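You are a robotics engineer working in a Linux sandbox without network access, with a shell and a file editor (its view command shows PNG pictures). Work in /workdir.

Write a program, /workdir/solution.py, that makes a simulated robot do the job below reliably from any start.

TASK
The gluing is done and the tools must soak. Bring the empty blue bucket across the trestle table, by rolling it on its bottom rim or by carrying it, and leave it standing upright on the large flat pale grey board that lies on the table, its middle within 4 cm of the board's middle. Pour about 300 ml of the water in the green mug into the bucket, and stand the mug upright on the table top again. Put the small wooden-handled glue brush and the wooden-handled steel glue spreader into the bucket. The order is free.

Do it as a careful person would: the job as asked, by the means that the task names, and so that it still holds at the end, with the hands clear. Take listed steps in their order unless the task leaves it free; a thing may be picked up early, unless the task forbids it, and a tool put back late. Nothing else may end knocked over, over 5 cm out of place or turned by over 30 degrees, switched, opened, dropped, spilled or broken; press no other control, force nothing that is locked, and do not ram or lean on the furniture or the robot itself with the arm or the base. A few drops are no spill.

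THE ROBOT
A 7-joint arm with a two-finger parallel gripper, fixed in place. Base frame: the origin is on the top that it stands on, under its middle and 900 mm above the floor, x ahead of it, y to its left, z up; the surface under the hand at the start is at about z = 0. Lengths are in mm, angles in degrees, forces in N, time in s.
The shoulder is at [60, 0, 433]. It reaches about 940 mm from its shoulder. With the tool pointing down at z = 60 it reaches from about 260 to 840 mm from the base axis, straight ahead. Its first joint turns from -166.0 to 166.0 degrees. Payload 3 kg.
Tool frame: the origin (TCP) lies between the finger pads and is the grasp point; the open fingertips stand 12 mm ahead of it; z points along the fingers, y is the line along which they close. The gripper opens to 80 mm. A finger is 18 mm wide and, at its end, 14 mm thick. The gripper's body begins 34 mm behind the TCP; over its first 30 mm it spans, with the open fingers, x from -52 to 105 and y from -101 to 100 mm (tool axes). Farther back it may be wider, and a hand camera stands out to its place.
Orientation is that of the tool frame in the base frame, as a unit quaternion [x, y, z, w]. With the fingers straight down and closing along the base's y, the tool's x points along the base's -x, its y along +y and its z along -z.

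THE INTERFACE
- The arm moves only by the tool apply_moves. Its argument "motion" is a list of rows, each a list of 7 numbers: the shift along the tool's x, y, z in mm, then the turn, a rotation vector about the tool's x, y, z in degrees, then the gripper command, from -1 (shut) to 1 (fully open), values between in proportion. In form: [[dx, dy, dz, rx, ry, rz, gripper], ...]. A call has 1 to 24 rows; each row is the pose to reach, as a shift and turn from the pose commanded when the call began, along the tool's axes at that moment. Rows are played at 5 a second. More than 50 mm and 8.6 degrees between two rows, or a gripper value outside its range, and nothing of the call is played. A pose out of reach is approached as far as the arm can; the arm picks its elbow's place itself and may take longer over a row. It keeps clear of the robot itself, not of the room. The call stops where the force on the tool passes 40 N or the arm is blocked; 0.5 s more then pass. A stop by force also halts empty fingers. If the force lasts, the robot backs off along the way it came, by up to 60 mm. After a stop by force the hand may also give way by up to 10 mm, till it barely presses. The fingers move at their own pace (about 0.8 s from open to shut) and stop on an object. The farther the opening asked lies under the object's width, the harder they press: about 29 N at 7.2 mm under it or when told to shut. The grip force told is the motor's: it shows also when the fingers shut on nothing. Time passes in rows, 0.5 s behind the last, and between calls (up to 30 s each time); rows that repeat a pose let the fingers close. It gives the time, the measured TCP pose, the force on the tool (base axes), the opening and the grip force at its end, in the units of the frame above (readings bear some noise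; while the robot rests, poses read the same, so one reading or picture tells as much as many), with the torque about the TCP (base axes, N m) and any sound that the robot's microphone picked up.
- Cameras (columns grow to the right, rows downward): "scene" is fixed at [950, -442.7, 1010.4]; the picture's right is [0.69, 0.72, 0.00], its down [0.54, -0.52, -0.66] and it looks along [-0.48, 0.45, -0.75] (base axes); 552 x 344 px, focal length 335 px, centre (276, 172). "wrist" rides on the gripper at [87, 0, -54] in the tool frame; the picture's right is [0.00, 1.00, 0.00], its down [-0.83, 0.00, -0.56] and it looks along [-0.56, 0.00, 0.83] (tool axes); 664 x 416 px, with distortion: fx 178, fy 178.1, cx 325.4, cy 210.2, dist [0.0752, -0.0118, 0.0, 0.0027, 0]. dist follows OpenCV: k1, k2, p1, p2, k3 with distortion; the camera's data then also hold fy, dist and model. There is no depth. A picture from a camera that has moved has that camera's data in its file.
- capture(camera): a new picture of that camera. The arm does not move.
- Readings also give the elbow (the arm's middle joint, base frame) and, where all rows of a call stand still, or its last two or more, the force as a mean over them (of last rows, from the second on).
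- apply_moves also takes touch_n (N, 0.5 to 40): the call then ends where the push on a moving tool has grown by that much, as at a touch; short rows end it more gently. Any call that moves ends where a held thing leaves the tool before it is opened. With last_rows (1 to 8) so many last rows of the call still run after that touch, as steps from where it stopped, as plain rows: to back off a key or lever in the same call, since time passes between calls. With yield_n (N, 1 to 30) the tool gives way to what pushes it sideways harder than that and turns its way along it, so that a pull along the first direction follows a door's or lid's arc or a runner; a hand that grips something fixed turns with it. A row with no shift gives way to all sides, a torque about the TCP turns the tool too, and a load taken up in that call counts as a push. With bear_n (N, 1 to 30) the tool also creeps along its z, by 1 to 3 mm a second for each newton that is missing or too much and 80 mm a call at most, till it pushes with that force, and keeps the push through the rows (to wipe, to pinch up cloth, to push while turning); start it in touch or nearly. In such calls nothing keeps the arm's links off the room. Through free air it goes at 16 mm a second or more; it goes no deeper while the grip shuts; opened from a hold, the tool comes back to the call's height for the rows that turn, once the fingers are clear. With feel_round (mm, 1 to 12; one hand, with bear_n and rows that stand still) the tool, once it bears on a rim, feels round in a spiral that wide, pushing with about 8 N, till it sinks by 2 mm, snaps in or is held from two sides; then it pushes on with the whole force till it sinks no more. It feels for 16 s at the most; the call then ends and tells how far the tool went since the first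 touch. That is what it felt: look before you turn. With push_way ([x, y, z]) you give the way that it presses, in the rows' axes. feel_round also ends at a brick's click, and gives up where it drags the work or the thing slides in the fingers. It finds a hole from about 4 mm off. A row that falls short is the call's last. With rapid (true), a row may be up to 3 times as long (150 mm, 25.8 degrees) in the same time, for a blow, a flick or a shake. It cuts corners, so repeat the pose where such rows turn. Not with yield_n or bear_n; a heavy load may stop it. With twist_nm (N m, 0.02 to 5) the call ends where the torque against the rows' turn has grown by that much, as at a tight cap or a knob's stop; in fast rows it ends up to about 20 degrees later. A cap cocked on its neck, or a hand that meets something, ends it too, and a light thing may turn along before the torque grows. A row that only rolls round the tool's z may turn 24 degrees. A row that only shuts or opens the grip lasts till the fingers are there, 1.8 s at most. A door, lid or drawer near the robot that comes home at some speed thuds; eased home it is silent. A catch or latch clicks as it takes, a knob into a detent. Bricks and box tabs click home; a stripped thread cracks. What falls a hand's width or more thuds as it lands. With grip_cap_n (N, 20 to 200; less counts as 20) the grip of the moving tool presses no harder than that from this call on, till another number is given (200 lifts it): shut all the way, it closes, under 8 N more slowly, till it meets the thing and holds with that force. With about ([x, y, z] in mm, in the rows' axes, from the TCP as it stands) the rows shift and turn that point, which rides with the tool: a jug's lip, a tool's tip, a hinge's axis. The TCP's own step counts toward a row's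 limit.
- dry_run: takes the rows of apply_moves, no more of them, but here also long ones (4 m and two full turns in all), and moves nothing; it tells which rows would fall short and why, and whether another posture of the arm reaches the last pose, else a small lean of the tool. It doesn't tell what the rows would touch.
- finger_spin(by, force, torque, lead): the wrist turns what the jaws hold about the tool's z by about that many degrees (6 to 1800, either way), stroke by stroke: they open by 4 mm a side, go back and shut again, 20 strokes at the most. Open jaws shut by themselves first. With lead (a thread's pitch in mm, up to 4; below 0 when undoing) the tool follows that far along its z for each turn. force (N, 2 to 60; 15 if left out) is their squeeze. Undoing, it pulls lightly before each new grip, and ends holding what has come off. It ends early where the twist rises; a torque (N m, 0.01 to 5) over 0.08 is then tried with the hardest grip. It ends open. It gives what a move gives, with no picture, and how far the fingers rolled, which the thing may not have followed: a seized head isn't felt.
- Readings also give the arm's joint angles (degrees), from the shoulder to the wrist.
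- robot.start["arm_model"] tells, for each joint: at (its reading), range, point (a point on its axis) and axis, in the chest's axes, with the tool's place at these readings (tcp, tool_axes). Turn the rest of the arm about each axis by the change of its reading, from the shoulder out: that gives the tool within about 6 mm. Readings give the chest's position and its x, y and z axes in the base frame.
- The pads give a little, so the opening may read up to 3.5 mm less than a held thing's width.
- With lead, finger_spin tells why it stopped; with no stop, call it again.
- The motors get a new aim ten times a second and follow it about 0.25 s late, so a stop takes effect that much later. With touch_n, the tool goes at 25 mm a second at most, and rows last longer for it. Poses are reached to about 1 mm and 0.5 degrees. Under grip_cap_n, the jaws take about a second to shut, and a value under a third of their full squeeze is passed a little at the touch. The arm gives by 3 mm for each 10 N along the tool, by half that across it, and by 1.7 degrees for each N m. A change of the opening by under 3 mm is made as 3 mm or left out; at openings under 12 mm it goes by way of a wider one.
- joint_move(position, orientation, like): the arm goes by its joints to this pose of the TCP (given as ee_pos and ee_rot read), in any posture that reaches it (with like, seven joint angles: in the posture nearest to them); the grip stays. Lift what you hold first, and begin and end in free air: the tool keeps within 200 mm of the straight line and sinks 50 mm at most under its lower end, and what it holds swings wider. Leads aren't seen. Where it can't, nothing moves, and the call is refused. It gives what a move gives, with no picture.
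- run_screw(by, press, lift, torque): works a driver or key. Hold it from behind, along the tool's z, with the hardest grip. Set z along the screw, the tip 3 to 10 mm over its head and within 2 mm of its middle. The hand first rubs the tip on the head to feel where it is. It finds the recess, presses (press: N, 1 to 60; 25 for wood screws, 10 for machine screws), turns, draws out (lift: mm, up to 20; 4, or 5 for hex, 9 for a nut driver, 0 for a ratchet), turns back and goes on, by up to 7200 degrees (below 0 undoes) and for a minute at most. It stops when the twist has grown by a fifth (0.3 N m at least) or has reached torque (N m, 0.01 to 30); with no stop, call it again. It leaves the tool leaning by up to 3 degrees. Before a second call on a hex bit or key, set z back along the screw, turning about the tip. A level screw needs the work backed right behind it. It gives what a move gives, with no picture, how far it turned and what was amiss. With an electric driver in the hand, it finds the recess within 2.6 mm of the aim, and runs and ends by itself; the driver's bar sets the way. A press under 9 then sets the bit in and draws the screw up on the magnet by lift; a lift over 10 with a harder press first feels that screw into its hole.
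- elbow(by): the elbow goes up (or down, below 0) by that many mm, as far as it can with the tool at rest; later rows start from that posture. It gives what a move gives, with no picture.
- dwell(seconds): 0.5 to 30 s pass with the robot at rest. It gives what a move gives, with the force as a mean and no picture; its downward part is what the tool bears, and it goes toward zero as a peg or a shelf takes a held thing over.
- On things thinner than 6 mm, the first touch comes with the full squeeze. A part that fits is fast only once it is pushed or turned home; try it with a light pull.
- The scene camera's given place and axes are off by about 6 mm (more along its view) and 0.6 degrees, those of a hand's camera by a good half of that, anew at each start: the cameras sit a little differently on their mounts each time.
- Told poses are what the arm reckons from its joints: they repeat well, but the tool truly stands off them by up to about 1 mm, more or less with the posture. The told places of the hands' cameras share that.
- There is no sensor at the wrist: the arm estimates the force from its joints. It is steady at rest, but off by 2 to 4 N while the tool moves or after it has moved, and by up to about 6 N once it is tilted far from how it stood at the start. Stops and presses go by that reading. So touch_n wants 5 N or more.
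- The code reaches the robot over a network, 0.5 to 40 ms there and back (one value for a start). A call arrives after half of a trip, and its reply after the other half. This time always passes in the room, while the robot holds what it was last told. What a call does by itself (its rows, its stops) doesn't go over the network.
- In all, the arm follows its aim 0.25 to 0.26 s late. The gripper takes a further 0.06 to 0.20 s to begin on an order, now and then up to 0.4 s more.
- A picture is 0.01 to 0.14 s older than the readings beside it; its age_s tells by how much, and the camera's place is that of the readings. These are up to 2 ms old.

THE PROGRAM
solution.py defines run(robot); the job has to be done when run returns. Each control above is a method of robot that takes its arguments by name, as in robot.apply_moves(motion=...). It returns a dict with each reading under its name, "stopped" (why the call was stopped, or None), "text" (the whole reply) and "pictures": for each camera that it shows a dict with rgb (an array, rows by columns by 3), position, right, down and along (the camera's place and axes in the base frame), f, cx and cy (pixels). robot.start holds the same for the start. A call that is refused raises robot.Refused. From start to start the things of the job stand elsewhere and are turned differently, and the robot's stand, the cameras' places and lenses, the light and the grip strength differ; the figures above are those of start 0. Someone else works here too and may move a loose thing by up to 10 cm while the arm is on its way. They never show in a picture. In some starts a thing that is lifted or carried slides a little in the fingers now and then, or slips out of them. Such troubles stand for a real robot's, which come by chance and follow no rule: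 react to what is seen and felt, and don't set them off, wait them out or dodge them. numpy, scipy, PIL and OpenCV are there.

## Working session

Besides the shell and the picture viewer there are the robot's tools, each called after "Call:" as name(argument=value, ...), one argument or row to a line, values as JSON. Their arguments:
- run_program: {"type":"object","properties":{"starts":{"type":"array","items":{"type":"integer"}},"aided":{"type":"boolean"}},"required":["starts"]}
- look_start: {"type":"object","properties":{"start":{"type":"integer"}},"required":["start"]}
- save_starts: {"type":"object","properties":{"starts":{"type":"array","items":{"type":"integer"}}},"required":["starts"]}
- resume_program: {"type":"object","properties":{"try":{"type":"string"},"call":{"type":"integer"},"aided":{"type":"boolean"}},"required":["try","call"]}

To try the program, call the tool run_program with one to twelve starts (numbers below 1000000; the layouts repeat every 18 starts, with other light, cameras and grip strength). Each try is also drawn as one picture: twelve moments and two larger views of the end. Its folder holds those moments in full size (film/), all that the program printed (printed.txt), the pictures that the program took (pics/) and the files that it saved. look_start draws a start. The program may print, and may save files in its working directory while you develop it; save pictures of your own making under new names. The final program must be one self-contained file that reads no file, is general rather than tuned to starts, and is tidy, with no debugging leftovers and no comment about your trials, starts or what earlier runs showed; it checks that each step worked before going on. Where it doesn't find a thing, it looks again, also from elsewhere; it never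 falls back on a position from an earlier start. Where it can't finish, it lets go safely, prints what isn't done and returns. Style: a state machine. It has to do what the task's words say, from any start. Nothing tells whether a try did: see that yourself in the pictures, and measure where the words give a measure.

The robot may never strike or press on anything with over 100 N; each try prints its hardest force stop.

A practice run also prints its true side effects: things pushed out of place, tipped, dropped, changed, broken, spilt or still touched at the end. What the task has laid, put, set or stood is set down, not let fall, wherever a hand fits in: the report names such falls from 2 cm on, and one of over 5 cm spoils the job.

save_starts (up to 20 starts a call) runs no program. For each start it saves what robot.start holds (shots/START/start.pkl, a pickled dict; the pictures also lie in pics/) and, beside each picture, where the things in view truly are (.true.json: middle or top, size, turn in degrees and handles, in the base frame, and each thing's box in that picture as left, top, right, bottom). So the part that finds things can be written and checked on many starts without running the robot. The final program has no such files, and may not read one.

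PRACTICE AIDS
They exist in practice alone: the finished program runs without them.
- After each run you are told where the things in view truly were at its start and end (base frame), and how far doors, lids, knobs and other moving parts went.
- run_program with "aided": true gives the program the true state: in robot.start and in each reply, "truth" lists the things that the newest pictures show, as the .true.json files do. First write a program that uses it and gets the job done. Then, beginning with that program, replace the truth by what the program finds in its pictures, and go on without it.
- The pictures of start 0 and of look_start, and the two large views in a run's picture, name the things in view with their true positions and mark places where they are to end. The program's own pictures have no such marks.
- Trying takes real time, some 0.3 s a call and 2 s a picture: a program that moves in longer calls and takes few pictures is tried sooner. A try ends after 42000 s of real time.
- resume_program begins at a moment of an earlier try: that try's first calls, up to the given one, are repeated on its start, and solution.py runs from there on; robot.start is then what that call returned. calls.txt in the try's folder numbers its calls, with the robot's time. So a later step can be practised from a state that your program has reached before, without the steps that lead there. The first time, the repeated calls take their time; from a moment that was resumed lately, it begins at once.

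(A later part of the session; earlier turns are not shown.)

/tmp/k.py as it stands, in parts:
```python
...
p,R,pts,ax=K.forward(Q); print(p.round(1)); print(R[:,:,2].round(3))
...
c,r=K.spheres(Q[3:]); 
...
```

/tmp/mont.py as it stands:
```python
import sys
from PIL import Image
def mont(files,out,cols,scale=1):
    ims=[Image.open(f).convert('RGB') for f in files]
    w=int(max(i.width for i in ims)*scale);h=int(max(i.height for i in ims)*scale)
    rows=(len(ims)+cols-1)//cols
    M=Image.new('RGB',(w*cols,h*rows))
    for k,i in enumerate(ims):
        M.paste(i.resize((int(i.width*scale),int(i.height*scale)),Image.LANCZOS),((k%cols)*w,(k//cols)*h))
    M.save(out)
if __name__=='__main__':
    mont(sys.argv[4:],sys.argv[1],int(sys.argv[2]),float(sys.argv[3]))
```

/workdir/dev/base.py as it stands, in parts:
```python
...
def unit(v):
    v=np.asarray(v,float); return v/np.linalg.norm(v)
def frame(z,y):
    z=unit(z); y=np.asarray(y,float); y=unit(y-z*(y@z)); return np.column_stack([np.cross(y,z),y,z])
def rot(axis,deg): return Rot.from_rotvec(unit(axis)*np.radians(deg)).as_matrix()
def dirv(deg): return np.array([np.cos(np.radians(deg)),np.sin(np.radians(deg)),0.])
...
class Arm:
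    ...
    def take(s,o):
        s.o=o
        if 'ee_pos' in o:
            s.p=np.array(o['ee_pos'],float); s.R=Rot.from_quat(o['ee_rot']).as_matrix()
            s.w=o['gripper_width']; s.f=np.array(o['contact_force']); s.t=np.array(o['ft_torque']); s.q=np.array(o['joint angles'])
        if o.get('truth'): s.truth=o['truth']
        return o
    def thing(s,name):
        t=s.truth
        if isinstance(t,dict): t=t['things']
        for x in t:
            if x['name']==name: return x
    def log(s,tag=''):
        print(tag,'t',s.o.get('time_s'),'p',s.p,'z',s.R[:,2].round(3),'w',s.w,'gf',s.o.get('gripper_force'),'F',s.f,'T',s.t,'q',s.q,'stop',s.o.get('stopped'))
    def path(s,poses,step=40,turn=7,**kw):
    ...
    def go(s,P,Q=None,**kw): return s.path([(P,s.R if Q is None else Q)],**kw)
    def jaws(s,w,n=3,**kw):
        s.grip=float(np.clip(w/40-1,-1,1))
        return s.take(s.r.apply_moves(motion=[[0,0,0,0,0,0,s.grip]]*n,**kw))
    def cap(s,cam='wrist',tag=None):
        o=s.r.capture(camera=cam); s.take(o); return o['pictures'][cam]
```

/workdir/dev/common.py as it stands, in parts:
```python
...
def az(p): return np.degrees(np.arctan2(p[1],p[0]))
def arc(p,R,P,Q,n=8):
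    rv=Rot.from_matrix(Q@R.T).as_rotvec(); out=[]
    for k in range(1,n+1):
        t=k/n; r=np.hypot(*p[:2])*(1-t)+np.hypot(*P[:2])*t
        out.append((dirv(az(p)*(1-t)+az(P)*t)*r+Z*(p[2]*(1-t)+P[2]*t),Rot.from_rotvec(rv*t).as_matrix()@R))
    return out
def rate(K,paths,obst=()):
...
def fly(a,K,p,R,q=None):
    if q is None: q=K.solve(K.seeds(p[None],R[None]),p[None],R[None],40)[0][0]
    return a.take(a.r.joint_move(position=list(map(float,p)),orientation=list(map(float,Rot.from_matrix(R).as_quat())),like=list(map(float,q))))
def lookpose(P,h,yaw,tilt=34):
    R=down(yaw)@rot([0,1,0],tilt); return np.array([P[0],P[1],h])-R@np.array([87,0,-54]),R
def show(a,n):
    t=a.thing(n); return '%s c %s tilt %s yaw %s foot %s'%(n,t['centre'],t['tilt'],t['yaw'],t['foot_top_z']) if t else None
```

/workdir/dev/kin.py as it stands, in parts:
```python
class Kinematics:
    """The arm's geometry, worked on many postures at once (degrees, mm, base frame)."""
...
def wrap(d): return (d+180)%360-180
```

```bash
cd /workdir/runs; for s in 13 2 14 17; do echo == $s; grep -E "shut|dz (10|30|60|70) |dwell|stopped in" 004_start$s/printed.txt | head -19 | sed -E 's/ t [0-9.]+ p .* w / w /; s/ F \[.*//' | cut -c1-90 | paste -sd'|' | sed 's/|shut/\nshut/g; s/|bucket/\nbucket/g; s/  */ /g'; done
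```

```text
== 13
shut 18 w 3.8 gf 22.5| dz 10 w 3.4 F -5.4 below tcp 3 4 [2.0, 130.0]| dz 30 w 3.4 F -6.5 below tcp 2 4 [24.0, 151.0]| dz 60 w 3.4 F -4.7 below tcp 3 4 [54.0, 181.0]| dwell slip 3 4
shut 10 w 3.4 gf 22.4| dz 10 w 2.9 F -5.8 below tcp 2 3 [4.0, 132.0]| dz 30 w 2.9 F -6.3 below tcp 2 3 [25.0, 153.0]| dz 60 w 2.9 F -4.2 below tcp 2 3 [54.0, 182.0]| dwell slip 2 4
shut 26 w 6.1 gf 22.8| dz 10 w 5.2 F -4.9 below tcp 3 4 [2.0, 130.0]| dz 30 w 5.2 F -6.2 below tcp 2 4 [25.0, 151.0]| dz 60 w 5.2 F -7.1 below tcp 2 4 [54.0, 181.0]| dwell slip 3 4
bucket shut 18 w 9.0 gf 23.5| dz 10 w 9.0 F -4.2 below tcp 5 2 [-2.0, 260.0]| dz 70 w 10.7 F -6.9 below tcp 19 9 [25.0, 327.0]| dwell slip 19 9
== 2
shut 18 w 3.6 gf 41.6| dz 10 w 3.4 F -5.8 below tcp 4 4 [-1.0, 131.0]| dz 30 w 3.4 F -5.3 below tcp 3 3 [22.0, 151.0]| dz 60 w 3.4 F -5.4 below tcp 4 4 [52.0, 181.0]| dwell slip 4 4
shut 10 w 5.6 gf 41.1| dz 10 w 5.3 F -5.1 below tcp 6 5 [-4.0, 128.0]| dz 30 w 5.3 F -5.4 below tcp 4 4 [20.0, 149.0]| dz 60 w 5.3 F -6.6 below tcp 4 4 [51.0, 181.0]| dwell slip 5 4
shut 26 w 5.6 gf 41.2| dz 10 w 5.0 F -5.7 below tcp 5 5 [-4.0, 128.0]| dz 30 w 5.0 F -5.2 below tcp 4 4 [21.0, 151.0]| dz 60 w 5.0 F -6.7 below tcp 4 4 [51.0, 180.0]| dwell slip 5 4
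bucket shut 18 w 11.5 gf 40.7| dz 10 w 11.5 F -5.7 below tcp 5 2 [-1.0, 260.0]| dz 70 w 3.6 F -5.8 below tcp 10 8 [39.0, 331.0]| dwell slip 11 8
== 14
shut 18 w 3.3 gf 43.0| dz 10 w 3.0 F -4.3 below tcp 4 5 [-2.0, 129.0]| dz 30 w 3.0 F -6.0 below tcp 3 3 [23.0, 151.0]| dz 60 w 3.0 F -8.2 below tcp 3 4 [53.0, 181.0]| dwell slip 3 4
shut 10 w 3.3 gf 42.8| dz 10 w 3.0 F -5.0 below tcp 3 4 [1.0, 130.0]| dz 30 w 3.0 F -5.7 below tcp 3 4 [23.0, 153.0]| dz 60 w 3.0 F -6.6 below tcp 2 3 [54.0, 181.0]| dwell slip 2 3
shut 26 w 3.0 gf 43.0| dz 10 w 3.0 F -7.7 below tcp 4 4 [1.0, 130.0]| dz 30 w 3.0 F -5.2 below tcp 3 3 [23.0, 151.0]| dz 60 w 3.0 F -5.7 below tcp 3 3 [54.0, 182.0]| dwell slip 2 3
bucket shut 18 w 10.2 gf 43.1| dz 10 w 10.2 F -4.0 below tcp 5 2 [-1.0, 259.0]| dz 70 w 10.2 F -4.2 below tcp 6 3 [57.0, 322.0]| dwell slip 7 3
== 17
shut 18 w 5.1 gf 31.5| dz 10 w 4.6 F -7.4 below tcp 5 4 [-1.0, 129.0]| dz 30 w 4.6 F -7.0 below tcp 4 4 [22.0, 151.0]| dz 60 w 4.6 F -6.7 below tcp 4 4 [51.0, 181.0]| dwell slip 4 4
shut 10 w 4.6 gf 30.9| dz 10 w 4.1 F -7.0 below tcp 5 4 [-1.0, 131.0]| dz 30 w 4.1 F -6.3 below tcp 4 4 [21.0, 152.0]| dz 60 w 4.1 F -7.5 below tcp 3 3 [52.0, 182.0]| dwell slip 4 4
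shut 26 w 5.4 gf 31.2| dz 10 w 5.1 F -6.5 below tcp 3 4 [-2.0, 131.0]| dz 30 w 5.1 F -7.3 below tcp 3 3 [21.0, 151.0]| dz 60 w 5.1 F -7.6 below tcp 3 4 [52.0, 182.0]| dwell slip 3 4
bucket shut 18 w 11.9 gf 31.5| dz 10 w 11.9 F -5.5 below tcp 5 3 [-2.0, 262.0]| dz 70 w 12.4 F -8.1 below tcp 9 5 [49.0, 325.0]| dwell slip 9 5
```

```bash
cd /workdir; cat > dev/e4.py <<'E'
def best(K,C,obst):
    q0,miss,mar,clr=rate(K,C,obst); i=np.argmax(np.minimum(mar,35)+np.minimum(clr,40)-miss*10-0.05*np.abs(q0[:,4])); print('plan',q0[i],miss[i],mar[i],clr[i]); return i,q0[i]
def run(robot):
    a=Arm(robot); K=Kinematics(robot.start)
    T={n:a.thing(n) for n in ['washing bucket','board offcut','mug','glue brush','glue spreader']}
    b=np.array(T['washing bucket']['centre']); m=np.array(T['mug']['centre']); hy=T['mug']['yaw']; bo=np.array(T['board offcut']['centre'])
    m=m+dirv(hy)*21.5
    C=[]
    for ang in range(0,360,30):
        for s in (1,-1):
            u=dirv(az(b)+ang); u2=dirv(az(bo)+ang); g=np.r_[b[:2],232]+u*117; g2=np.r_[bo[:2],240]+u2*117; R=frame(-Z,s*u); R2=frame(-Z,s*u2)
            C.append([(g+Z*170,R),(g,R),(g+Z*170,R)]+arc(g+Z*170,R,g2+Z*162,R2,6)+[(g2,R2)])
    i,q=best(K,C,[]); c=C[i]; fly(a,K,*c[0],q); a.jaws(50); a.go(c[1][0]+Z*40,c[1][1]); a.go(*c[1],step=10); a.jaws(0,5); a.log('shut'); a.cap()
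    a.go(*c[2],step=10); print(show(a,'washing bucket')); a.cap(); a.path(c[3:-1],step=20,turn=3); a.log('over');print(show(a,'washing bucket')); a.cap()
    a.go(c[-1][0]+Z*60,c[-1][1],step=15); a.go(c[-1][0]-Z*10,c[-1][1],step=3,touch_n=12); a.log('set'); print(show(a,'washing bucket')); a.jaws(50); a.go(c[-1][0]+Z*160)
    bk=np.array(a.thing('washing bucket')['centre']); print(bk-bo)
    for yaw in (0,-180):
        fly(a,K,*lookpose(bk,500,az(bk)+yaw)); a.cap(); print(show(a,'washing bucket'))
    def levels():
        for off,yaw in ((0,0),(45,0),(-45,0)):
            a.go(*lookpose(m+dirv(az(m))*off,260,az(m)+yaw)); a.cap(); print(show(a,'mug'))
    fly(a,K,*lookpose(m,500,az(m))); t=a.thing('mug'); m=np.array(t['centre'])+dirv(t['yaw'])*21.5; hy=t['yaw']; levels()
    C=[];I=[]
    def pose(th,d2,s):
        Q=rot(np.cross(Z,d2),th); lip=np.r_[bk[:2],258+25+120*np.cos(np.radians(th))]+d2*10
        return lip-Q@(d2*98+Z*26),Q@frame(-Z,-s*d2)
    for ang in range(0,360,15):
        if not 40<abs(wrap(ang-hy-180))<120: continue
        for s in (1,-1):
            for turn in (-60,-30,0,30,60):
                g=m+dirv(ang)*48; g[2]=94; R=frame(-Z,s*dirv(ang)); d2=-dirv(ang+az(bk)-az(m)+turn)
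                C.append([(g+Z*285,R),(g,R),(g+Z*285,R)]+arc(g+Z*285,R,*pose(0,d2,s),5)+[pose(t,d2,s) for t in (20,40,60,75)]); I.append((d2,s))
    i,q=best(K,C,[(bk[0],bk[1],120,258)]); c=C[i]; d2,s=I[i]; g,R=c[1]
    a.go(a.p+Z*220); fly(a,K,*c[0],q); a.jaws(36); a.go(g+Z*45,R); a.go(g,R,step=10); a.jaws(0,5); a.log('mug shut'); a.cap(); print(show(a,'mug'))
    a.go(g+Z*50,R,step=5); a.go(*c[2],step=15); a.log('up'); a.cap(); print(show(a,'mug'))
    a.path(c[3:8],step=15,turn=2); a.path([pose(t,d2,s) for t in range(2,31,2)]); a.log('30'); a.cap(); print(show(a,'mug'))
    a.path([pose(t,d2,s) for t in np.arange(30.6,60.1,0.6)]); 
    for k in range(2):
        a.take(robot.dwell(seconds=3)); a.log('pour'); a.cap(); print(show(a,'mug'))
    a.path([pose(t,d2,s) for t in range(58,-1,-2)]); a.take(robot.dwell(seconds=3))
    a.path(c[2:7][::-1],step=15,turn=2); a.go(g+Z*40,R,step=15); a.go(g-Z*10,R,step=3,touch_n=9); a.log('set'); a.jaws(36); a.go(g+Z*120)
    levels()
    a.go(a.p+Z*220)
    # spreader
    t=a.thing('glue spreader'); sp=np.array(t['centre']); h=dirv(t['yaw']); g=sp+h*88; g[2]=16; al=np.radians(36)
    R=frame(-Z*np.cos(al)-h*np.sin(al),np.cross(h,Z))
    if R[2,0]<0: R=R@np.diag([-1,-1,1])
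    C=[[(g+Z*380,R),(g+Z*200,R),(g,R)]]; i,q=best(K,C,[(m[0],m[1],50,120)])
    fly(a,K,g+Z*380,R,q); a.jaws(55); a.go(g+Z*30,R); a.cap(); a.go(g,R,step=4,touch_n=8); a.log('at spreader'); a.jaws(0,5); a.log('shut'); a.go(g+Z*50,R,step=10); a.cap();print(show(a,'glue spreader'))
    a.go(g+Z*470,R); a.log('up')
    R3=rot(Z,az(bk)-az(g))@rot(R[:,1],-36-20)@R
    a.path(arc(a.p,a.R,np.r_[bk[:2],480]-unit(R3[:,0]*[1,1,0])*25,R3)); a.log('over'); a.cap(); a.cap('scene'); print(show(a,'glue spreader'))
    a.go(np.r_[a.p[:2],290]); a.cap(); print(show(a,'glue spreader')); a.jaws(50); a.go(np.r_[a.p[:2],450]); fly(a,K,*lookpose(bk,450,az(bk))); a.cap(); print(show(a,'glue spreader'))
E
cat dev/base.py dev/kin.py dev/common.py dev/e4.py > solution.py
```

```text
(no output)
```

Call:
run_program(
  starts=[4],
  aided=true,
)

```text
start 4: the program ran to its end; ended at 170 s after 83 calls; force stops 0; side effects: none; picture: runs/005_start4/film.png
truly, at the start (base frame, mm): washing bucket middle [489.0, -126.0, 125.0], turned 45.0 degrees; board offcut middle [126.0, 488.0, 4.0], turned -52.0 degrees; mug middle [366.0, 60.0, 60.0], turned -171.0 degrees; glue brush middle [839.0, 82.0, 8.0], turned -27.0 degrees; glue spreader middle [559.0, 267.0, 9.0], turned -124.0 degrees
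truly, at the end (base frame, mm): washing bucket middle [118.0, 481.0, 133.0], turned 128.0 degrees; board offcut middle [126.0, 488.0, 4.0], turned -52.0 degrees; mug middle [372.0, 72.0, 60.0], turned -165.0 degrees; glue brush middle [839.0, 82.0, 8.0], turned -27.0 degrees; glue spreader middle [559.0, 267.0, 9.0], turned -124.0 degrees; washing bucket handle middle [196.0, 543.0, 101.0], turned to 131.6 degrees (shut -132.0, open 132.0)
truly, parts that move: washing bucket handle turns from -132 (shut) to 132 (open) degrees: 131.6 at the start, 131.6 to 131.6 on the way, 131.6 at the end
forearm on something outside); the commanded pose is now the measured one
STOP time_s: 150.1
ee_pos: [520.4, 191.3, 76.0]
ee_rot: [0.837, 0.447, 0.284, -0.139]
contact_force: [0.2, -0.7, 0.2]
ft_torque: [0.05, 0.19, 0.13]
gripper_width: 55.0
gripper_force: 0.1
joint angles: [122.8, -77.6, -127.9, 126.7, -133.5, 18.9, -140.9]
elbow: [288.3, -233.0, 451.1]
joints allow a turn about the tool's z of: [280.0, -120.0]
the forearm leant on something, up to 38 N
chest position: [-0.0, -0.1, 433.0]
chest axes: [[1.0, 0.0, 0.0], [0.0, 1.0, 0.0], [0.0, 0.0, 1.0]]
hardest press of base, trunk or arm so far: 101 N
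stops so far: 2
stopped in row 6: the arm was blocked (forearm on something outside); the commanded pose is now the measured one
at spreader t 150.1 p [520.4 191.3  76. ] z [ 0.35  0.49 -0.8 ] w 55.0 gf 0.1 F [ 0.2 -0.7  0.2] T [0.05 0.19 0.13] q [ 122.8  -77.6 -127.9  126.7 -133.5   18.9 -140.9] stop stopped in row 6: the arm was blocked (forearm on something outside); the commanded pose is now the measured one
shut t 152.2 p [520.4 191.3  76. ] z [ 0.35  0.49 -0.8 ] w 0.0 gf 34.0 F [ 0.  -0.6  0.1] T [0.03 0.17 0.12] q [ 122.8  -77.6 -127.9  126.7 -133.5   18.9 -140.9] stop None
STOP time_s: 153.2
ee_pos: [520.3, 191.4, 75.9]
ee_rot: [0.838, 0.445, 0.284, -0.14]
contact_force: [-0.5, -0.8, -0.1]
ft_torque: [0.09, 0.18, 0.1]
gripper_width: 0.0
gripper_force: 34.3
joint angles: [122.7, -77.8, -127.9, 126.7, -133.5, 19.0, -140.7]
elbow: [286.8, -233.9, 449.9]
joints allow a turn about the tool's z of: [280.0, -120.0]
the forearm leant on something, up to 40 N
chest position: [-0.0, -0.1, 433.0]
chest axes: [[1.0, 0.0, 0.0001], [0.0, 1.0, 0.0], [-0.0001, 0.0, 1.0]]
hardest press of base, trunk or arm so far: 101 N
stops so far: 3
stopped in row 2: the arm was blocked (forearm on something outside); the commanded pose is now the measured one
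glue spreader c [559.0, 267.0, 9.0] tilt 0 yaw -124.0 foot [0.0, 18.0]
up t 156.1 p [510.  193.4 485.1] z [ 0.33  0.49 -0.81] w 0.0 gf 34.0 F [-1.1  0.  -2. ] T [ 0.01  0.04 -0.19] q [  89.3  -57.9  -64.6  143.4  -51.2   41.8 -180.4] stop None
over t 159.8 p [127.  458.3 480.3] z [ 0.12 -0.32 -0.94] w 0.0 gf 33.8 F [-1.  -1.2 -0.8] T [ 0.22  0.01 -0.04] q [ 139.4   -8.5  -51.3  114.8  -13.7   89.5 -199.3] stop None
glue spreader c [559.0, 267.0, 9.0] tilt 0 yaw -124.0 foot [0.0, 18.0]
glue spreader c [559.0, 267.0, 9.0] tilt 0 yaw -124.0 foot [0.0, 18.0]
glue spreader c [559.0, 267.0, 9.0] tilt 0 yaw -124.0 foot [0.0, 18.0]
```

```bash
cd /workdir/runs/005_start4; grep -vE "^(ee_|contact|ft_|grip|joint|elbow|chest|stops)" printed.txt | cut -c1-230; ls pics | grep png | tr '\n' ' '
```

```text
plan [ -4.55  -4.1   -0.2  127.92  -0.02  56.19  39.72] 9.017129168592777e-10 38.93495999559764 99.0
shut t 8.5 p [571.  -42.4 232.4] z [-0. -0. -1.] w 10.5 gf 44.3 F [ 0.5 -1.6 -0.2] T [-0.06  0.05  0.22] q [ -6.3  13.1   1.5 135.   -0.7  32.   40. ] stop None
washing bucket c [489.0, -118.0, 287.0] tilt 4 yaw 42.0 foot [155.0, 420.0]
over t 23.1 p [ 42.2 569.6 398.8] z [ 0.   -0.01 -1.  ] w 4.7 gf 44.0 F [-0.2 -0.2 -5.3] T [ 0.45  0.48 -0.11] q [ 44.8   8.4  48.7 116.2  -7.6  58.7  51.5] stop None
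washing bucket c [112.0, 487.0, 275.0] tilt 4 yaw 128.0 foot [141.0, 408.0]
STOP time_s: 29.8
stopped in row 21: the force on the tool changed by as much as was asked; the commanded pose now lies on the row's line, as far along as the tool got
set t 29.8 p [ 43.2 569.6 249.7] z [ 0.04 -0.05 -1.  ] w 4.7 gf 44.5 F [-0.9 -1.1 -3.3] T [ 0.03 -0.12 -0.04] q [ 53.7  25.1  39.5 119.8 -25.1  46.   63.7] stop stopped in row 21: the force on the tool changed by as much as was as
washing bucket c [118.0, 481.0, 133.0] tilt 0 yaw 128.0 foot [8.0, 259.0]
[ -8.  -7. 129.]
washing bucket c [118.0, 481.0, 133.0] tilt 0 yaw 128.0 foot [8.0, 258.0]
washing bucket c [118.0, 481.0, 133.0] tilt 0 yaw 128.0 foot [8.0, 258.0]
mug c [366.0, 60.0, 60.0] tilt 0 yaw -171.0 foot [0.0, 120.0]
mug c [366.0, 60.0, 60.0] tilt 0 yaw -171.0 foot [0.0, 120.0]
mug c [366.0, 60.0, 60.0] tilt 0 yaw -171.0 foot [0.0, 120.0]
plan [ 14.62 -37.76   3.14 161.88   2.32  55.86  45.8 ] 2.2646215190812473e-09 10.279552718471109 55.659011381370874
mug shut t 58.8 p [368.8  98.9  94.8] z [-0.01 -0.01 -1.  ] w 4.2 gf 43.8 F [-1.9  0.5  3.6] T [-0.46  0.31 -0.05] q [ 19.2  22.5  -2.8 163.5  -7.   -5.3  53.8] stop None
mug c [369.0, 63.0, 61.0] tilt 1 yaw -170.0 foot [0.0, 122.0]
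up t 65.1 p [368.9  97.9 379.1] z [-0.01  0.   -1.  ] w 4.0 gf 43.9 F [-0.3 -0.4 -5.4] T [0.15 0.06 0.04] q [  8.3 -37.9   9.4 161.6   7.1  56.5  41.9] stop None
mug c [370.0, 63.0, 344.0] tilt 3 yaw -170.0 foot [279.0, 408.0]
30 t 80.3 p [ 37.6 515.3 414.2] z [-0.46  0.2  -0.87] w 3.2 gf 44.0 F [-0.1 -0.3 -4.7] T [0.   0.14 0.05] q [ 49.   -9.4  35.2 133.2  43.6  53.4  -9.2] stop None
mug c [50.0, 529.0, 369.0] tilt 33 yaw -74.0 foot [272.0, 465.0]
pour t 95.4 p [ 61.4 505.3 415.2] z [-0.8   0.34 -0.5 ] w 3.1 gf 44.4 F [ 1.4  0.3 -3.4] T [-0.05  0.19  0.15] q [ 47.2  -5.8  25.4 136.5  71.7  68.3 -36. ] stop None
mug c [52.0, 528.0, 372.0] tilt 63 yaw -89.0 foot [269.0, 475.0]
pour t 99.0 p [ 61.4 505.3 415.2] z [-0.8   0.34 -0.5 ] w 3.1 gf 43.7 F [ 1.3  0.4 -3.3] T [-0.03  0.16  0.14] q [ 47.2  -5.8  25.4 136.5  71.7  68.3 -36. ] stop None
mug c [52.0, 528.0, 372.0] tilt 63 yaw -89.0 foot [269.0, 475.0]
STOP time_s: 128.6
stopped in row 15: the force on the tool changed by as much as was asked; the commanded pose now lies on the row's line, as far along as the tool got
set t 128.6 p [369.3  98.2  98.9] z [-0.   -0.01 -1.  ] w 3.0 gf 44.5 F [ 0.1 -1.9 -0.1] T [-0.05  0.07  0.12] q [ 18.8  21.8  -5.9 163.3 -20.2  -5.1  63.5] stop stopped in row 15: the force on the tool changed by as much as was a
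mug c [370.0, 67.0, 60.0] tilt 0 yaw -166.0 foot [0.0, 120.0]
mug c [370.0, 67.0, 60.0] tilt 0 yaw -166.0 foot [0.0, 120.0]
mug c [370.0, 67.0, 60.0] tilt 0 yaw -166.0 foot [0.0, 120.0]
plan [  83.15  -34.89  -68.57  152.29  -28.57   15.7  -199.56] 77.88524490647805 0.0 -44.94204123051912
STOP time_s: 148.4
the forearm leant on something, up to 116 N
hardest press of base, trunk or arm so far: 101 N
stopped in row 9: the arm was blocked (forearm on something outside); the commanded pose is now the measured one
STOP time_s: 150.1
the forearm leant on something, up to 38 N
hardest press of base, trunk or arm so far: 101 N
stopped in row 6: the arm was blocked (forearm on something outside); the commanded pose is now the measured one
at spreader t 150.1 p [520.4 191.3  76. ] z [ 0.35  0.49 -0.8 ] w 55.0 gf 0.1 F [ 0.2 -0.7  0.2] T [0.05 0.19 0.13] q [ 122.8  -77.6 -127.9  126.7 -133.5   18.9 -140.9] stop stopped in row 6: the arm was blocked (forearm on someth
shut t 152.2 p [520.4 191.3  76. ] z [ 0.35  0.49 -0.8 ] w 0.0 gf 34.0 F [ 0.  -0.6  0.1] T [0.03 0.17 0.12] q [ 122.8  -77.6 -127.9  126.7 -133.5   18.9 -140.9] stop None
STOP time_s: 153.2
the forearm leant on something, up to 40 N
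hardest press of base, trunk or arm so far: 101 N
stopped in row 2: the arm was blocked (forearm on something outside); the commanded pose is now the measured one
glue spreader c [559.0, 267.0, 9.0] tilt 0 yaw -124.0 foot [0.0, 18.0]
up t 156.1 p [510.  193.4 485.1] z [ 0.33  0.49 -0.81] w 0.0 gf 34.0 F [-1.1  0.  -2. ] T [ 0.01  0.04 -0.19] q [  89.3  -57.9  -64.6  143.4  -51.2   41.8 -180.4] stop None
over t 159.8 p [127.  458.3 480.3] z [ 0.12 -0.32 -0.94] w 0.0 gf 33.8 F [-1.  -1.2 -0.8] T [ 0.22  0.01 -0.04] q [ 139.4   -8.5  -51.3  114.8  -13.7   89.5 -199.3] stop None
glue spreader c [559.0, 267.0, 9.0] tilt 0 yaw -124.0 foot [0.0, 18.0]
glue spreader c [559.0, 267.0, 9.0] tilt 0 yaw -124.0 foot [0.0, 18.0]
glue spreader c [559.0, 267.0, 9.0] tilt 0 yaw -124.0 foot [0.0, 18.0]
000_scene.png 000_wrist.png 007_wrist.png 010_wrist.png 015_wrist.png 023_wrist.png 025_wrist.png 029_wrist.png 031_wrist.png 033_wrist.png 042_wrist.png 046_wrist.png 053_wrist.png 060_wrist.png 063_wrist.png 079_wrist.png 081_wrist.png 084_wrist.png 090_wrist.png 095_wrist.png 098_wrist.png 099_scene.png 101_wrist.png 106_wrist.png 
```

```bash
cd /workdir/runs; for d in *; do echo $d $(stat -c %y $d/solution.py | cut -c12-19) $(stat -c %y $d/film.png | cut -c12-19) $(stat -c %y $d/printed.txt | cut -c12-19); done; ls -l --time-style=full-iso 005_start4/pics/*.png | awk '{print $7,$9}' | cut -c1-8,19- | head -30; cd 005_start4/pics;  python3 /tmp/mont.py /tmp/m.png 3 0.9 007_wrist.png 015_wrist.png 025_wrist.png 029_wrist.png 046_wrist.png 053_wrist.png 060_wrist.png 079_wrist.png 106_wrist.png
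```

```text
002_start0 02:20:56 00:00:00 02:21:44
003_start13 02:25:26 00:00:00 03:21:06
004_start13 03:35:38 00:00:00 03:42:01
004_start14 03:35:38 00:00:00 03:42:01
004_start17 03:35:36 00:00:00 03:41:45
004_start2 03:35:33 00:00:00 03:41:46
005_start4 03:44:28 00:00:00 04:11:26
00:00:00 005_start4/pics/000_scene.png
00:00:00 005_start4/pics/000_wrist.png
00:00:00 005_start4/pics/007_wrist.png
00:00:00 005_start4/pics/010_wrist.png
00:00:00 005_start4/pics/015_wrist.png
00:00:00 005_start4/pics/023_wrist.png
00:00:00 005_start4/pics/025_wrist.png
00:00:00 005_start4/pics/029_wrist.png
00:00:00 005_start4/pics/031_wrist.png
00:00:00 005_start4/pics/033_wrist.png
00:00:00 005_start4/pics/042_wrist.png
00:00:00 005_start4/pics/046_wrist.png
00:00:00 005_start4/pics/053_wrist.png
00:00:00 005_start4/pics/060_wrist.png
00:00:00 005_start4/pics/063_wrist.png
00:00:00 005_start4/pics/079_wrist.png
00:00:00 005_start4/pics/081_wrist.png
00:00:00 005_start4/pics/084_wrist.png
00:00:00 005_start4/pics/090_wrist.png
00:00:00 005_start4/pics/095_wrist.png
00:00:00 005_start4/pics/098_wrist.png
00:00:00 005_start4/pics/099_scene.png
00:00:00 005_start4/pics/101_wrist.png
00:00:00 005_start4/pics/106_wrist.png
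```

View /tmp/m.png

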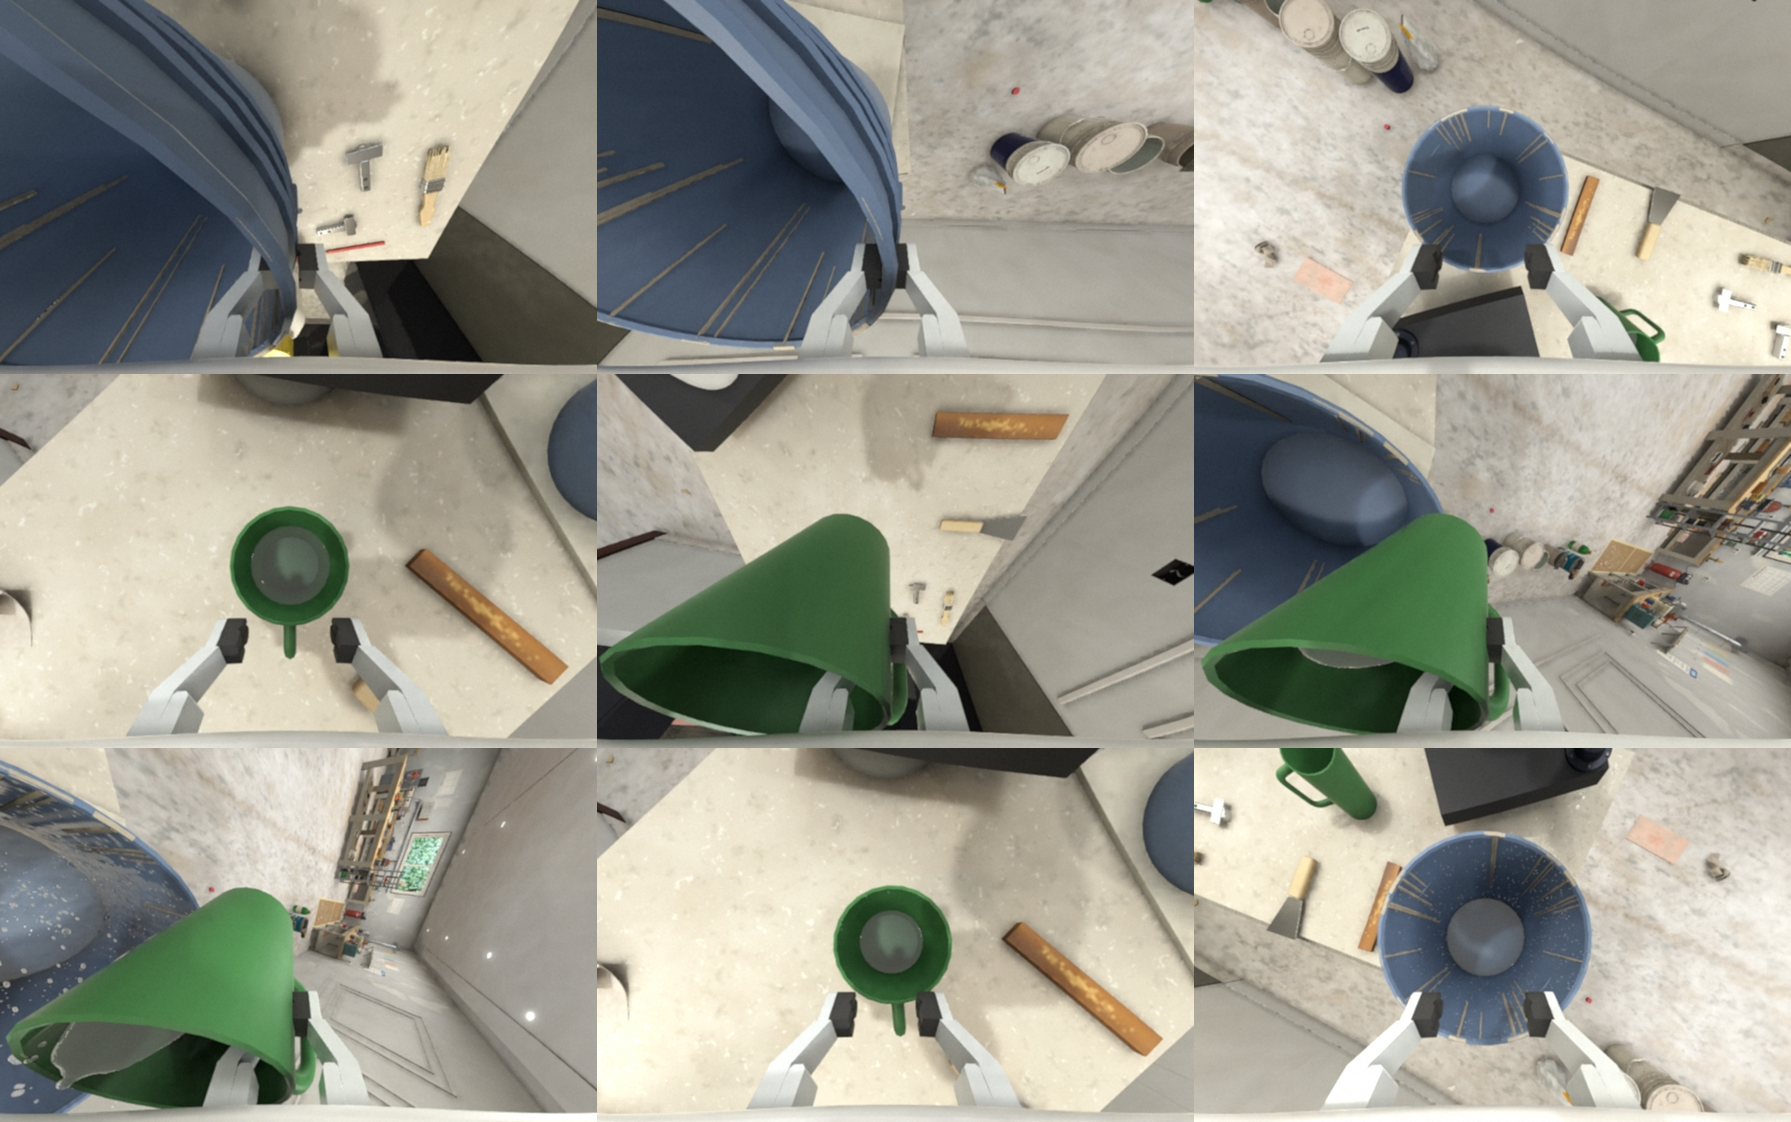

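```bash
cd /workdir; cat > dev/view.py <<'E'
class View:
    """One picture with its camera's geometry and a few colour measures."""

    def __init__(self, picture):
        self.rgb = np.asarray(picture["rgb"], np.float32)[..., :3]
        self.origin = np.array(picture["position"], float)
        self.axes = np.array([picture[k] for k in ("right", "down", "along")], float)
        self.focal = np.array([picture["f"], picture.get("fy") or picture["f"]], float)
        self.centre = np.array([picture["cx"], picture["cy"]], float) - 0.5
        dist = picture.get("dist")
        self.dist = np.zeros(5) if dist is None else np.array(dist, float)

    def _distort(self, xy):
        k1, k2, p1, p2, k3 = self.dist
        x, y = xy[..., 0], xy[..., 1]
        rr = x * x + y * y
        radial = 1 + rr * (k1 + rr * (k2 + rr * k3))
        return np.stack([x * radial + 2 * p1 * x * y + p2 * (rr + 2 * x * x),
                         y * radial + p1 * (rr + 2 * y * y) + 2 * p2 * x * y], -1)

    def project(self, points):
        """Pixels of base-frame points; those outside the lens's field land far off the picture."""
        local = (np.asarray(points, float) - self.origin) @ self.axes.T
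        xy = local[..., :2] / np.maximum(local[..., 2:], 1e-3)
        inside = (xy ** 2).sum(-1, keepdims=True) < 4.8
        return np.where(inside, self._distort(np.where(inside, xy, 0)) * self.focal + self.centre, -1e4)

    def rays(self, pixels):
        seen = (np.asarray(pixels, float) - self.centre) / self.focal
        xy = seen.copy()
        for _ in range(12):
            xy += (seen - self._distort(xy)) * 0.9
        return np.concatenate([xy, np.ones(xy.shape[:-1] + (1,))], -1) @ self.axes

    def on_plane(self, pixels, height):
        rays = self.rays(pixels)
        return self.origin + rays * ((height - self.origin[2]) / np.minimum(rays[..., 2:], -1e-3))

    @staticmethod
    def read(image, pixels):
        """The image at these pixels, NaN outside it."""
        grid = np.asarray(pixels, np.float32)
        flat = grid.reshape(-1, grid.shape[-2], 2) if grid.ndim > 1 else grid.reshape(1, 1, 2)
        values = cv2.remap(image, flat, None, cv2.INTER_LINEAR, borderValue=(np.nan,) * 4)
        return values.reshape(grid.shape[:-1] + image.shape[2:])

    def sample(self, image, points):
        return self.read(image, self.project(points))
E
cat > dev/load.py <<'E'
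import json, numpy as np, cv2
from PIL import Image
def load(path):
    d=json.load(open(path.replace('.png','.json'))); d['rgb']=np.array(Image.open(path).convert('RGB')); return d
E
cat dev/base.py dev/load.py dev/view.py > /tmp/c.py; cat >> /tmp/c.py <<'E'
from scipy.optimize import least_squares
np.set_printoptions(suppress=True,precision=2,linewidth=200)
A=np.radians(np.arange(0,360,4)); U=np.stack([np.cos(A),np.sin(A),0*A],1)
def green(v):
    r,g,b=np.moveaxis(v.rgb,2,0); return ((g-(r+b)/2)/(g+10)).astype(np.float32)
def lin(v):
    r,g,b=np.moveaxis(v.rgb,2,0); return (g-(r+b)/2).astype(np.float32)
def edge(v,img,c,r0,span,sign):
    rs=np.arange(r0-span,r0+span,0.2); P=c+U[:,None]*rs[None,:,None]; val=v.sample(img,P)
    d=sign*np.gradient(cv2.GaussianBlur(val,(0,1),2.5,sigmaY=1e-3),axis=1); k=np.argmax(np.nan_to_num(d,nan=-9),1); return P[np.arange(len(U)),k],d[np.arange(len(U)),k]
def circ(P):
    f=least_squares(lambda x:np.hypot(P[:,0]-x[0],P[:,1]-x[1])-x[2],[*P[:,:2].mean(0),48],loss='cauchy',f_scale=0.5); return f.x,np.median(abs(f.fun))
for run,c0,names in (('005_start4',(345,57),('029','031','033')),('005_start4',(349,62),('079','081','084')),('003_start13',(338.5,-64.5),('021','024','026')),('003_start13',(340.5,-61.5),('083','085')),('002_start0',(385,124.5),('006',))):
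    print(run,names)
    for n in names:
        v=View(load(f'/workdir/runs/{run}/pics/{n}_wrist.png')); c=np.array([*c0,120.])
        out=[]
        for img in (green(v),v.rgb[...,0].copy()):
            cc=c.copy()
            for sp in (10,4):
                P,s=edge(v,img,cc,50,sp,-1 if img.max()<2 else 1); x,e=circ(P); cc[:2]=x[:2]
            out.append((x,e))
        g=green(v); best=max(np.arange(5,110,1.),key=lambda z:np.nanmean(v.sample(g,np.r_[cc[:2],z]+U*48.5)-v.sample(g,np.r_[cc[:2],z]+U*44.5)))
        P,s=edge(v,g,np.r_[cc[:2],best],46.5,4,1); xw,ew=circ(P)
        print('  ',n,'cam',v.origin-cc,'rim',out[0][0],'red',out[1][0],'%.2f'%out[1][1],'level',best,'water off',xw[:2]-cc[:2],'r %.2f e %.2f'%(xw[2],ew))
v=View(load('/workdir/runs/005_start4/pics/029_wrist.png'))
Image.fromarray(v.rgb[130:300,240:410].astype(np.uint8)).resize((850,850),Image.BICUBIC).save('/tmp/m.png')
E
python3 /tmp/c.py
```

```text
005_start4 ('029', '031', '033')
   029 cam [ -3.09   2.42 139.8 ] rim [347.45  54.95  51.21] red [347.49  54.98  51.52] 0.11 level 72.0 water off [ 0.2  -0.08] r 46.41 e 0.12
   031 cam [ 42.64   9.98 139.7 ] rim [346.15  54.79  51.29] red [346.16  54.82  51.53] 0.12 level 71.0 water off [-0.35 -0.2 ] r 46.56 e 0.16
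   033 cam [-50.34  -6.92 139.  ] rim [349.58  55.99  51.1 ] red [349.84  56.02  51.44] 0.19 level 73.0 water off [ 0.3  -0.12] r 46.20 e 0.17
005_start4 ('079', '081', '084')
   079 cam [ -6.47  -3.8  140.1 ] rim [351.43  60.37  51.05] red [351.47  60.4   51.32] 0.10 level 27.0 water off [0.72 0.2 ] r 46.32 e 0.15
   081 cam [ 39.62   4.64 139.7 ] rim [349.58  59.86  51.03] red [349.58  59.86  51.24] 0.05 level 29.0 water off [-1.6 -0.2] r 45.68 e 0.18
   084 cam [-55.49 -11.28 138.9 ] rim [354.05  61.16  51.39] red [354.29  61.18  51.69] 0.12 level 33.0 water off [1.79 0.26] r 45.48 e 0.19
003_start13 ('021', '024', '026')
   021 cam [ -6.41   0.3  180.1 ] rim [344.4  -64.59  51.45] red [344.41 -64.6   51.66] 0.10 level 70.0 water off [ 0.44 -0.22] r 46.54 e 0.19
   024 cam [ 47.3   -8.67 139.9 ] rim [340.89 -63.92  51.9 ] red [340.9  -63.93  52.02] 0.16 level 71.0 water off [-0.15  0.01] r 46.68 e 0.13
   026 cam [-57.42  10.55 139.1 ] rim [346.4  -64.7   52.07] red [346.82 -64.75  52.5 ] 0.19 level 73.0 water off [ 0.37 -0.  ] r 46.54 e 0.19
003_start13 ('083', '085')
   083 cam [ -6.67  -2.93 179.5 ] rim [346.37 -61.06  51.59] red [346.37 -61.07  51.78] 0.18 level 11.0 water off [1.25 0.  ] r 46.44 e 0.23
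   085 cam [-38.71   3.2  140.1 ] rim [347.63 -61.41  52.33] red [347.71 -61.4   52.52] 0.14 level 21.0 water off [ 2.06 -0.29] r 45.59 e 0.17
002_start0 ('006',)
   006 cam [-13.71 -18.48 139.8 ] rim [384.89 127.83  50.3 ] red [385.01 127.88  50.59] 0.18 level 68.0 water off [0.4  0.64] r 46.28 e 0.12
```

View /tmp/m.png

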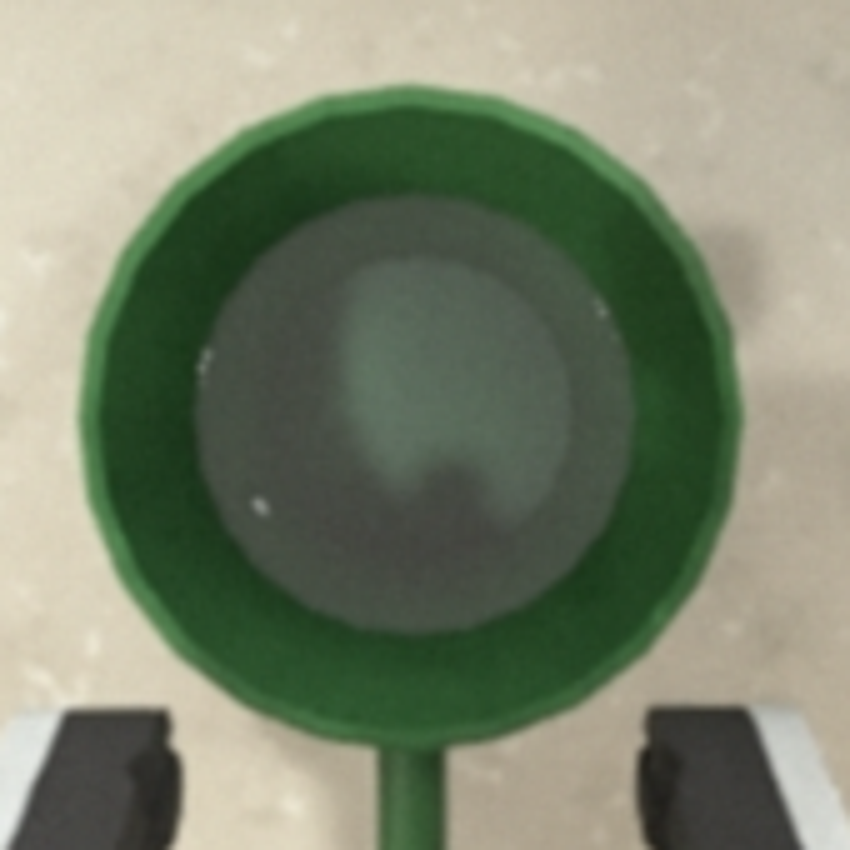

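```bash
cd /workdir; python3 - <<'E'
s=open('/tmp/c.py').read()
s=s[:s.index("for run,c0,names")]
s+='''
def joint(vs,px,x0):
    def res(x): return np.concatenate([np.hypot(*(v.on_plane(p,x[2])[:,:2]-x[:2]).T)-x[3] for v,p in zip(vs,px)])
    f=least_squares(res,x0,loss='cauchy',f_scale=0.4); return f.x,np.median(abs(f.fun))
for run,c0,names in (('005_start4',(345,57),('029','031','033')),('005_start4',(349,62),('079','081','084')),('003_start13',(338.5,-64.5),('021','024','026')),('003_start13',(340.5,-61.5),('083','085'))):
    vs=[];pr=[];pw=[];pi=[];pb=[]
    for n in names:
        v=View(load(f'/workdir/runs/{run}/pics/{n}_wrist.png')); cc=np.array([*c0,120.]); g=green(v); G=v.rgb[...,1].copy()
        for sp in (10,4):
            P,s=edge(v,v.rgb[...,0].copy(),cc,50,sp,1); x,e=circ(P); cc[:2]=x[:2]
        vs.append(v); pr.append(v.project(P))
        P,s=edge(v,G,cc,x[2]-3,1.8,1); pi.append(v.project(P))
        best=max(np.arange(5,110,1.),key=lambda z:np.nanmean(v.sample(g,np.r_[cc[:2],z]+U*48.5)-v.sample(g,np.r_[cc[:2],z]+U*44.5)))
        P,s=edge(v,g,np.r_[cc[:2],best],46.5,4,1); pw.append(v.project(P))
    r=joint(vs,pr,[*cc,50]); w=joint(vs,pw,[*cc[:2],best,46]); print(run,'rim',r,'inner',joint(vs,pi,[*cc,47])[0],'water',w,'depth %.1f'%(r[0][2]-w[0][2]))
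def left(th,H,r):
    s=np.linspace(-r,r,2001); h=np.clip(H-(r-s)*np.tan(np.radians(th)),0,None); return np.trapezoid(h*2*np.sqrt(r*r-s*s),s)/1000
for th in (55,58,60,63,65,68,70):
    print(th,[ (round(left(th,H,47)),round(H-left(th,H,47)*1000/np.pi/47**2,1)) for H in (117,114,112)])
'''
open('/tmp/c2.py','w').write(s)
E
python3 /tmp/c2.py
```

```text
005_start4 rim (array([347.69,  55.27, 125.62,  49.42]), np.float64(0.23968493036511518)) inner [347.71  55.24 125.49  46.49] water (array([347.86,  55.25,  81.08,  44.13]), np.float64(0.23466369885513316)) depth 44.5
005_start4 rim (array([351.38,  60.22, 126.8 ,  48.85]), np.float64(0.22270888061364147)) inner [351.36  60.23 126.57  46.  ] water (array([351.6 ,  60.18,  50.47,  41.65]), np.float64(0.21185721407244174)) depth 76.3
003_start13 rim (array([343.81, -64.45, 127.68,  49.41]), np.float64(0.2911476316384771)) inner [343.79 -64.5  128.    46.29] water (array([344.06, -64.48,  83.61,  43.71]), np.float64(0.255743493754494)) depth 44.1
003_start13 rim (array([346.07, -61.2 , 126.18,  50.09]), np.float64(0.1661845793563792)) inner [346.01 -61.22 126.33  47.02] water (array([346.8 , -61.38,  38.64,  42.11]), np.float64(0.19526019253670057)) depth 87.5
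55 [(350, np.float64(66.6)), (331, np.float64(66.3)), (318, np.float64(66.1))]
58 [(306, np.float64(73.0)), (289, np.float64(72.4)), (277, np.float64(72.0))]
60 [(277, np.float64(77.1)), (261, np.float64(76.3)), (251, np.float64(75.8))]
63 [(236, np.float64(82.9)), (223, np.float64(81.9)), (214, np.float64(81.2))]
65 [(210, np.float64(86.7)), (198, np.float64(85.5)), (190, np.float64(84.6))]
68 [(174, np.float64(92.0)), (163, np.float64(90.5)), (157, np.float64(89.4))]
70 [(151, np.float64(95.3)), (142, np.float64(93.6)), (136, np.float64(92.4))]
```

```bash
cd /workdir; cat > /tmp/v.py <<'E'
import numpy as np
def vol(th,depth,floor=3.,rt=46.6,sl=0.057):
    z=np.linspace(floor,120,600); r=rt-sl*(120-z); t=np.tan(np.radians(max(th,1e-3)))
    s=np.clip((rt+(z-120+depth)/t)/r if th else np.where(z<120-depth,-1,1),-1,1)
    return np.trapezoid(r*r*(np.arccos(s)-s*np.sqrt(1-s*s)),z)/1000
for fl in (3,5,8):
    print(fl,'levels',[round(vol(0,d,fl)) for d in (44.5,77.3,86.3)],'tilt',{th:round(vol(th,0,fl)) for th in (40,45,50,55,60,63,65,68,70,72,75,78,80)})
E
python3 /tmp/v.py
```

```text
3 levels [402, 211, 161] tilt {40: 441, 45: 397, 50: 346, 55: 286, 60: 223, 63: 186, 65: 163, 68: 131, 70: 111, 72: 92, 75: 65, 78: 42, 80: 29}
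5 levels [392, 200, 151] tilt {40: 431, 45: 387, 50: 336, 55: 276, 60: 214, 63: 179, 65: 157, 68: 126, 70: 106, 72: 88, 75: 63, 78: 40, 80: 28}
8 levels [377, 185, 135] tilt {40: 416, 45: 372, 50: 321, 55: 262, 60: 202, 63: 169, 65: 148, 68: 118, 70: 100, 72: 83, 75: 59, 78: 38, 80: 26}
```

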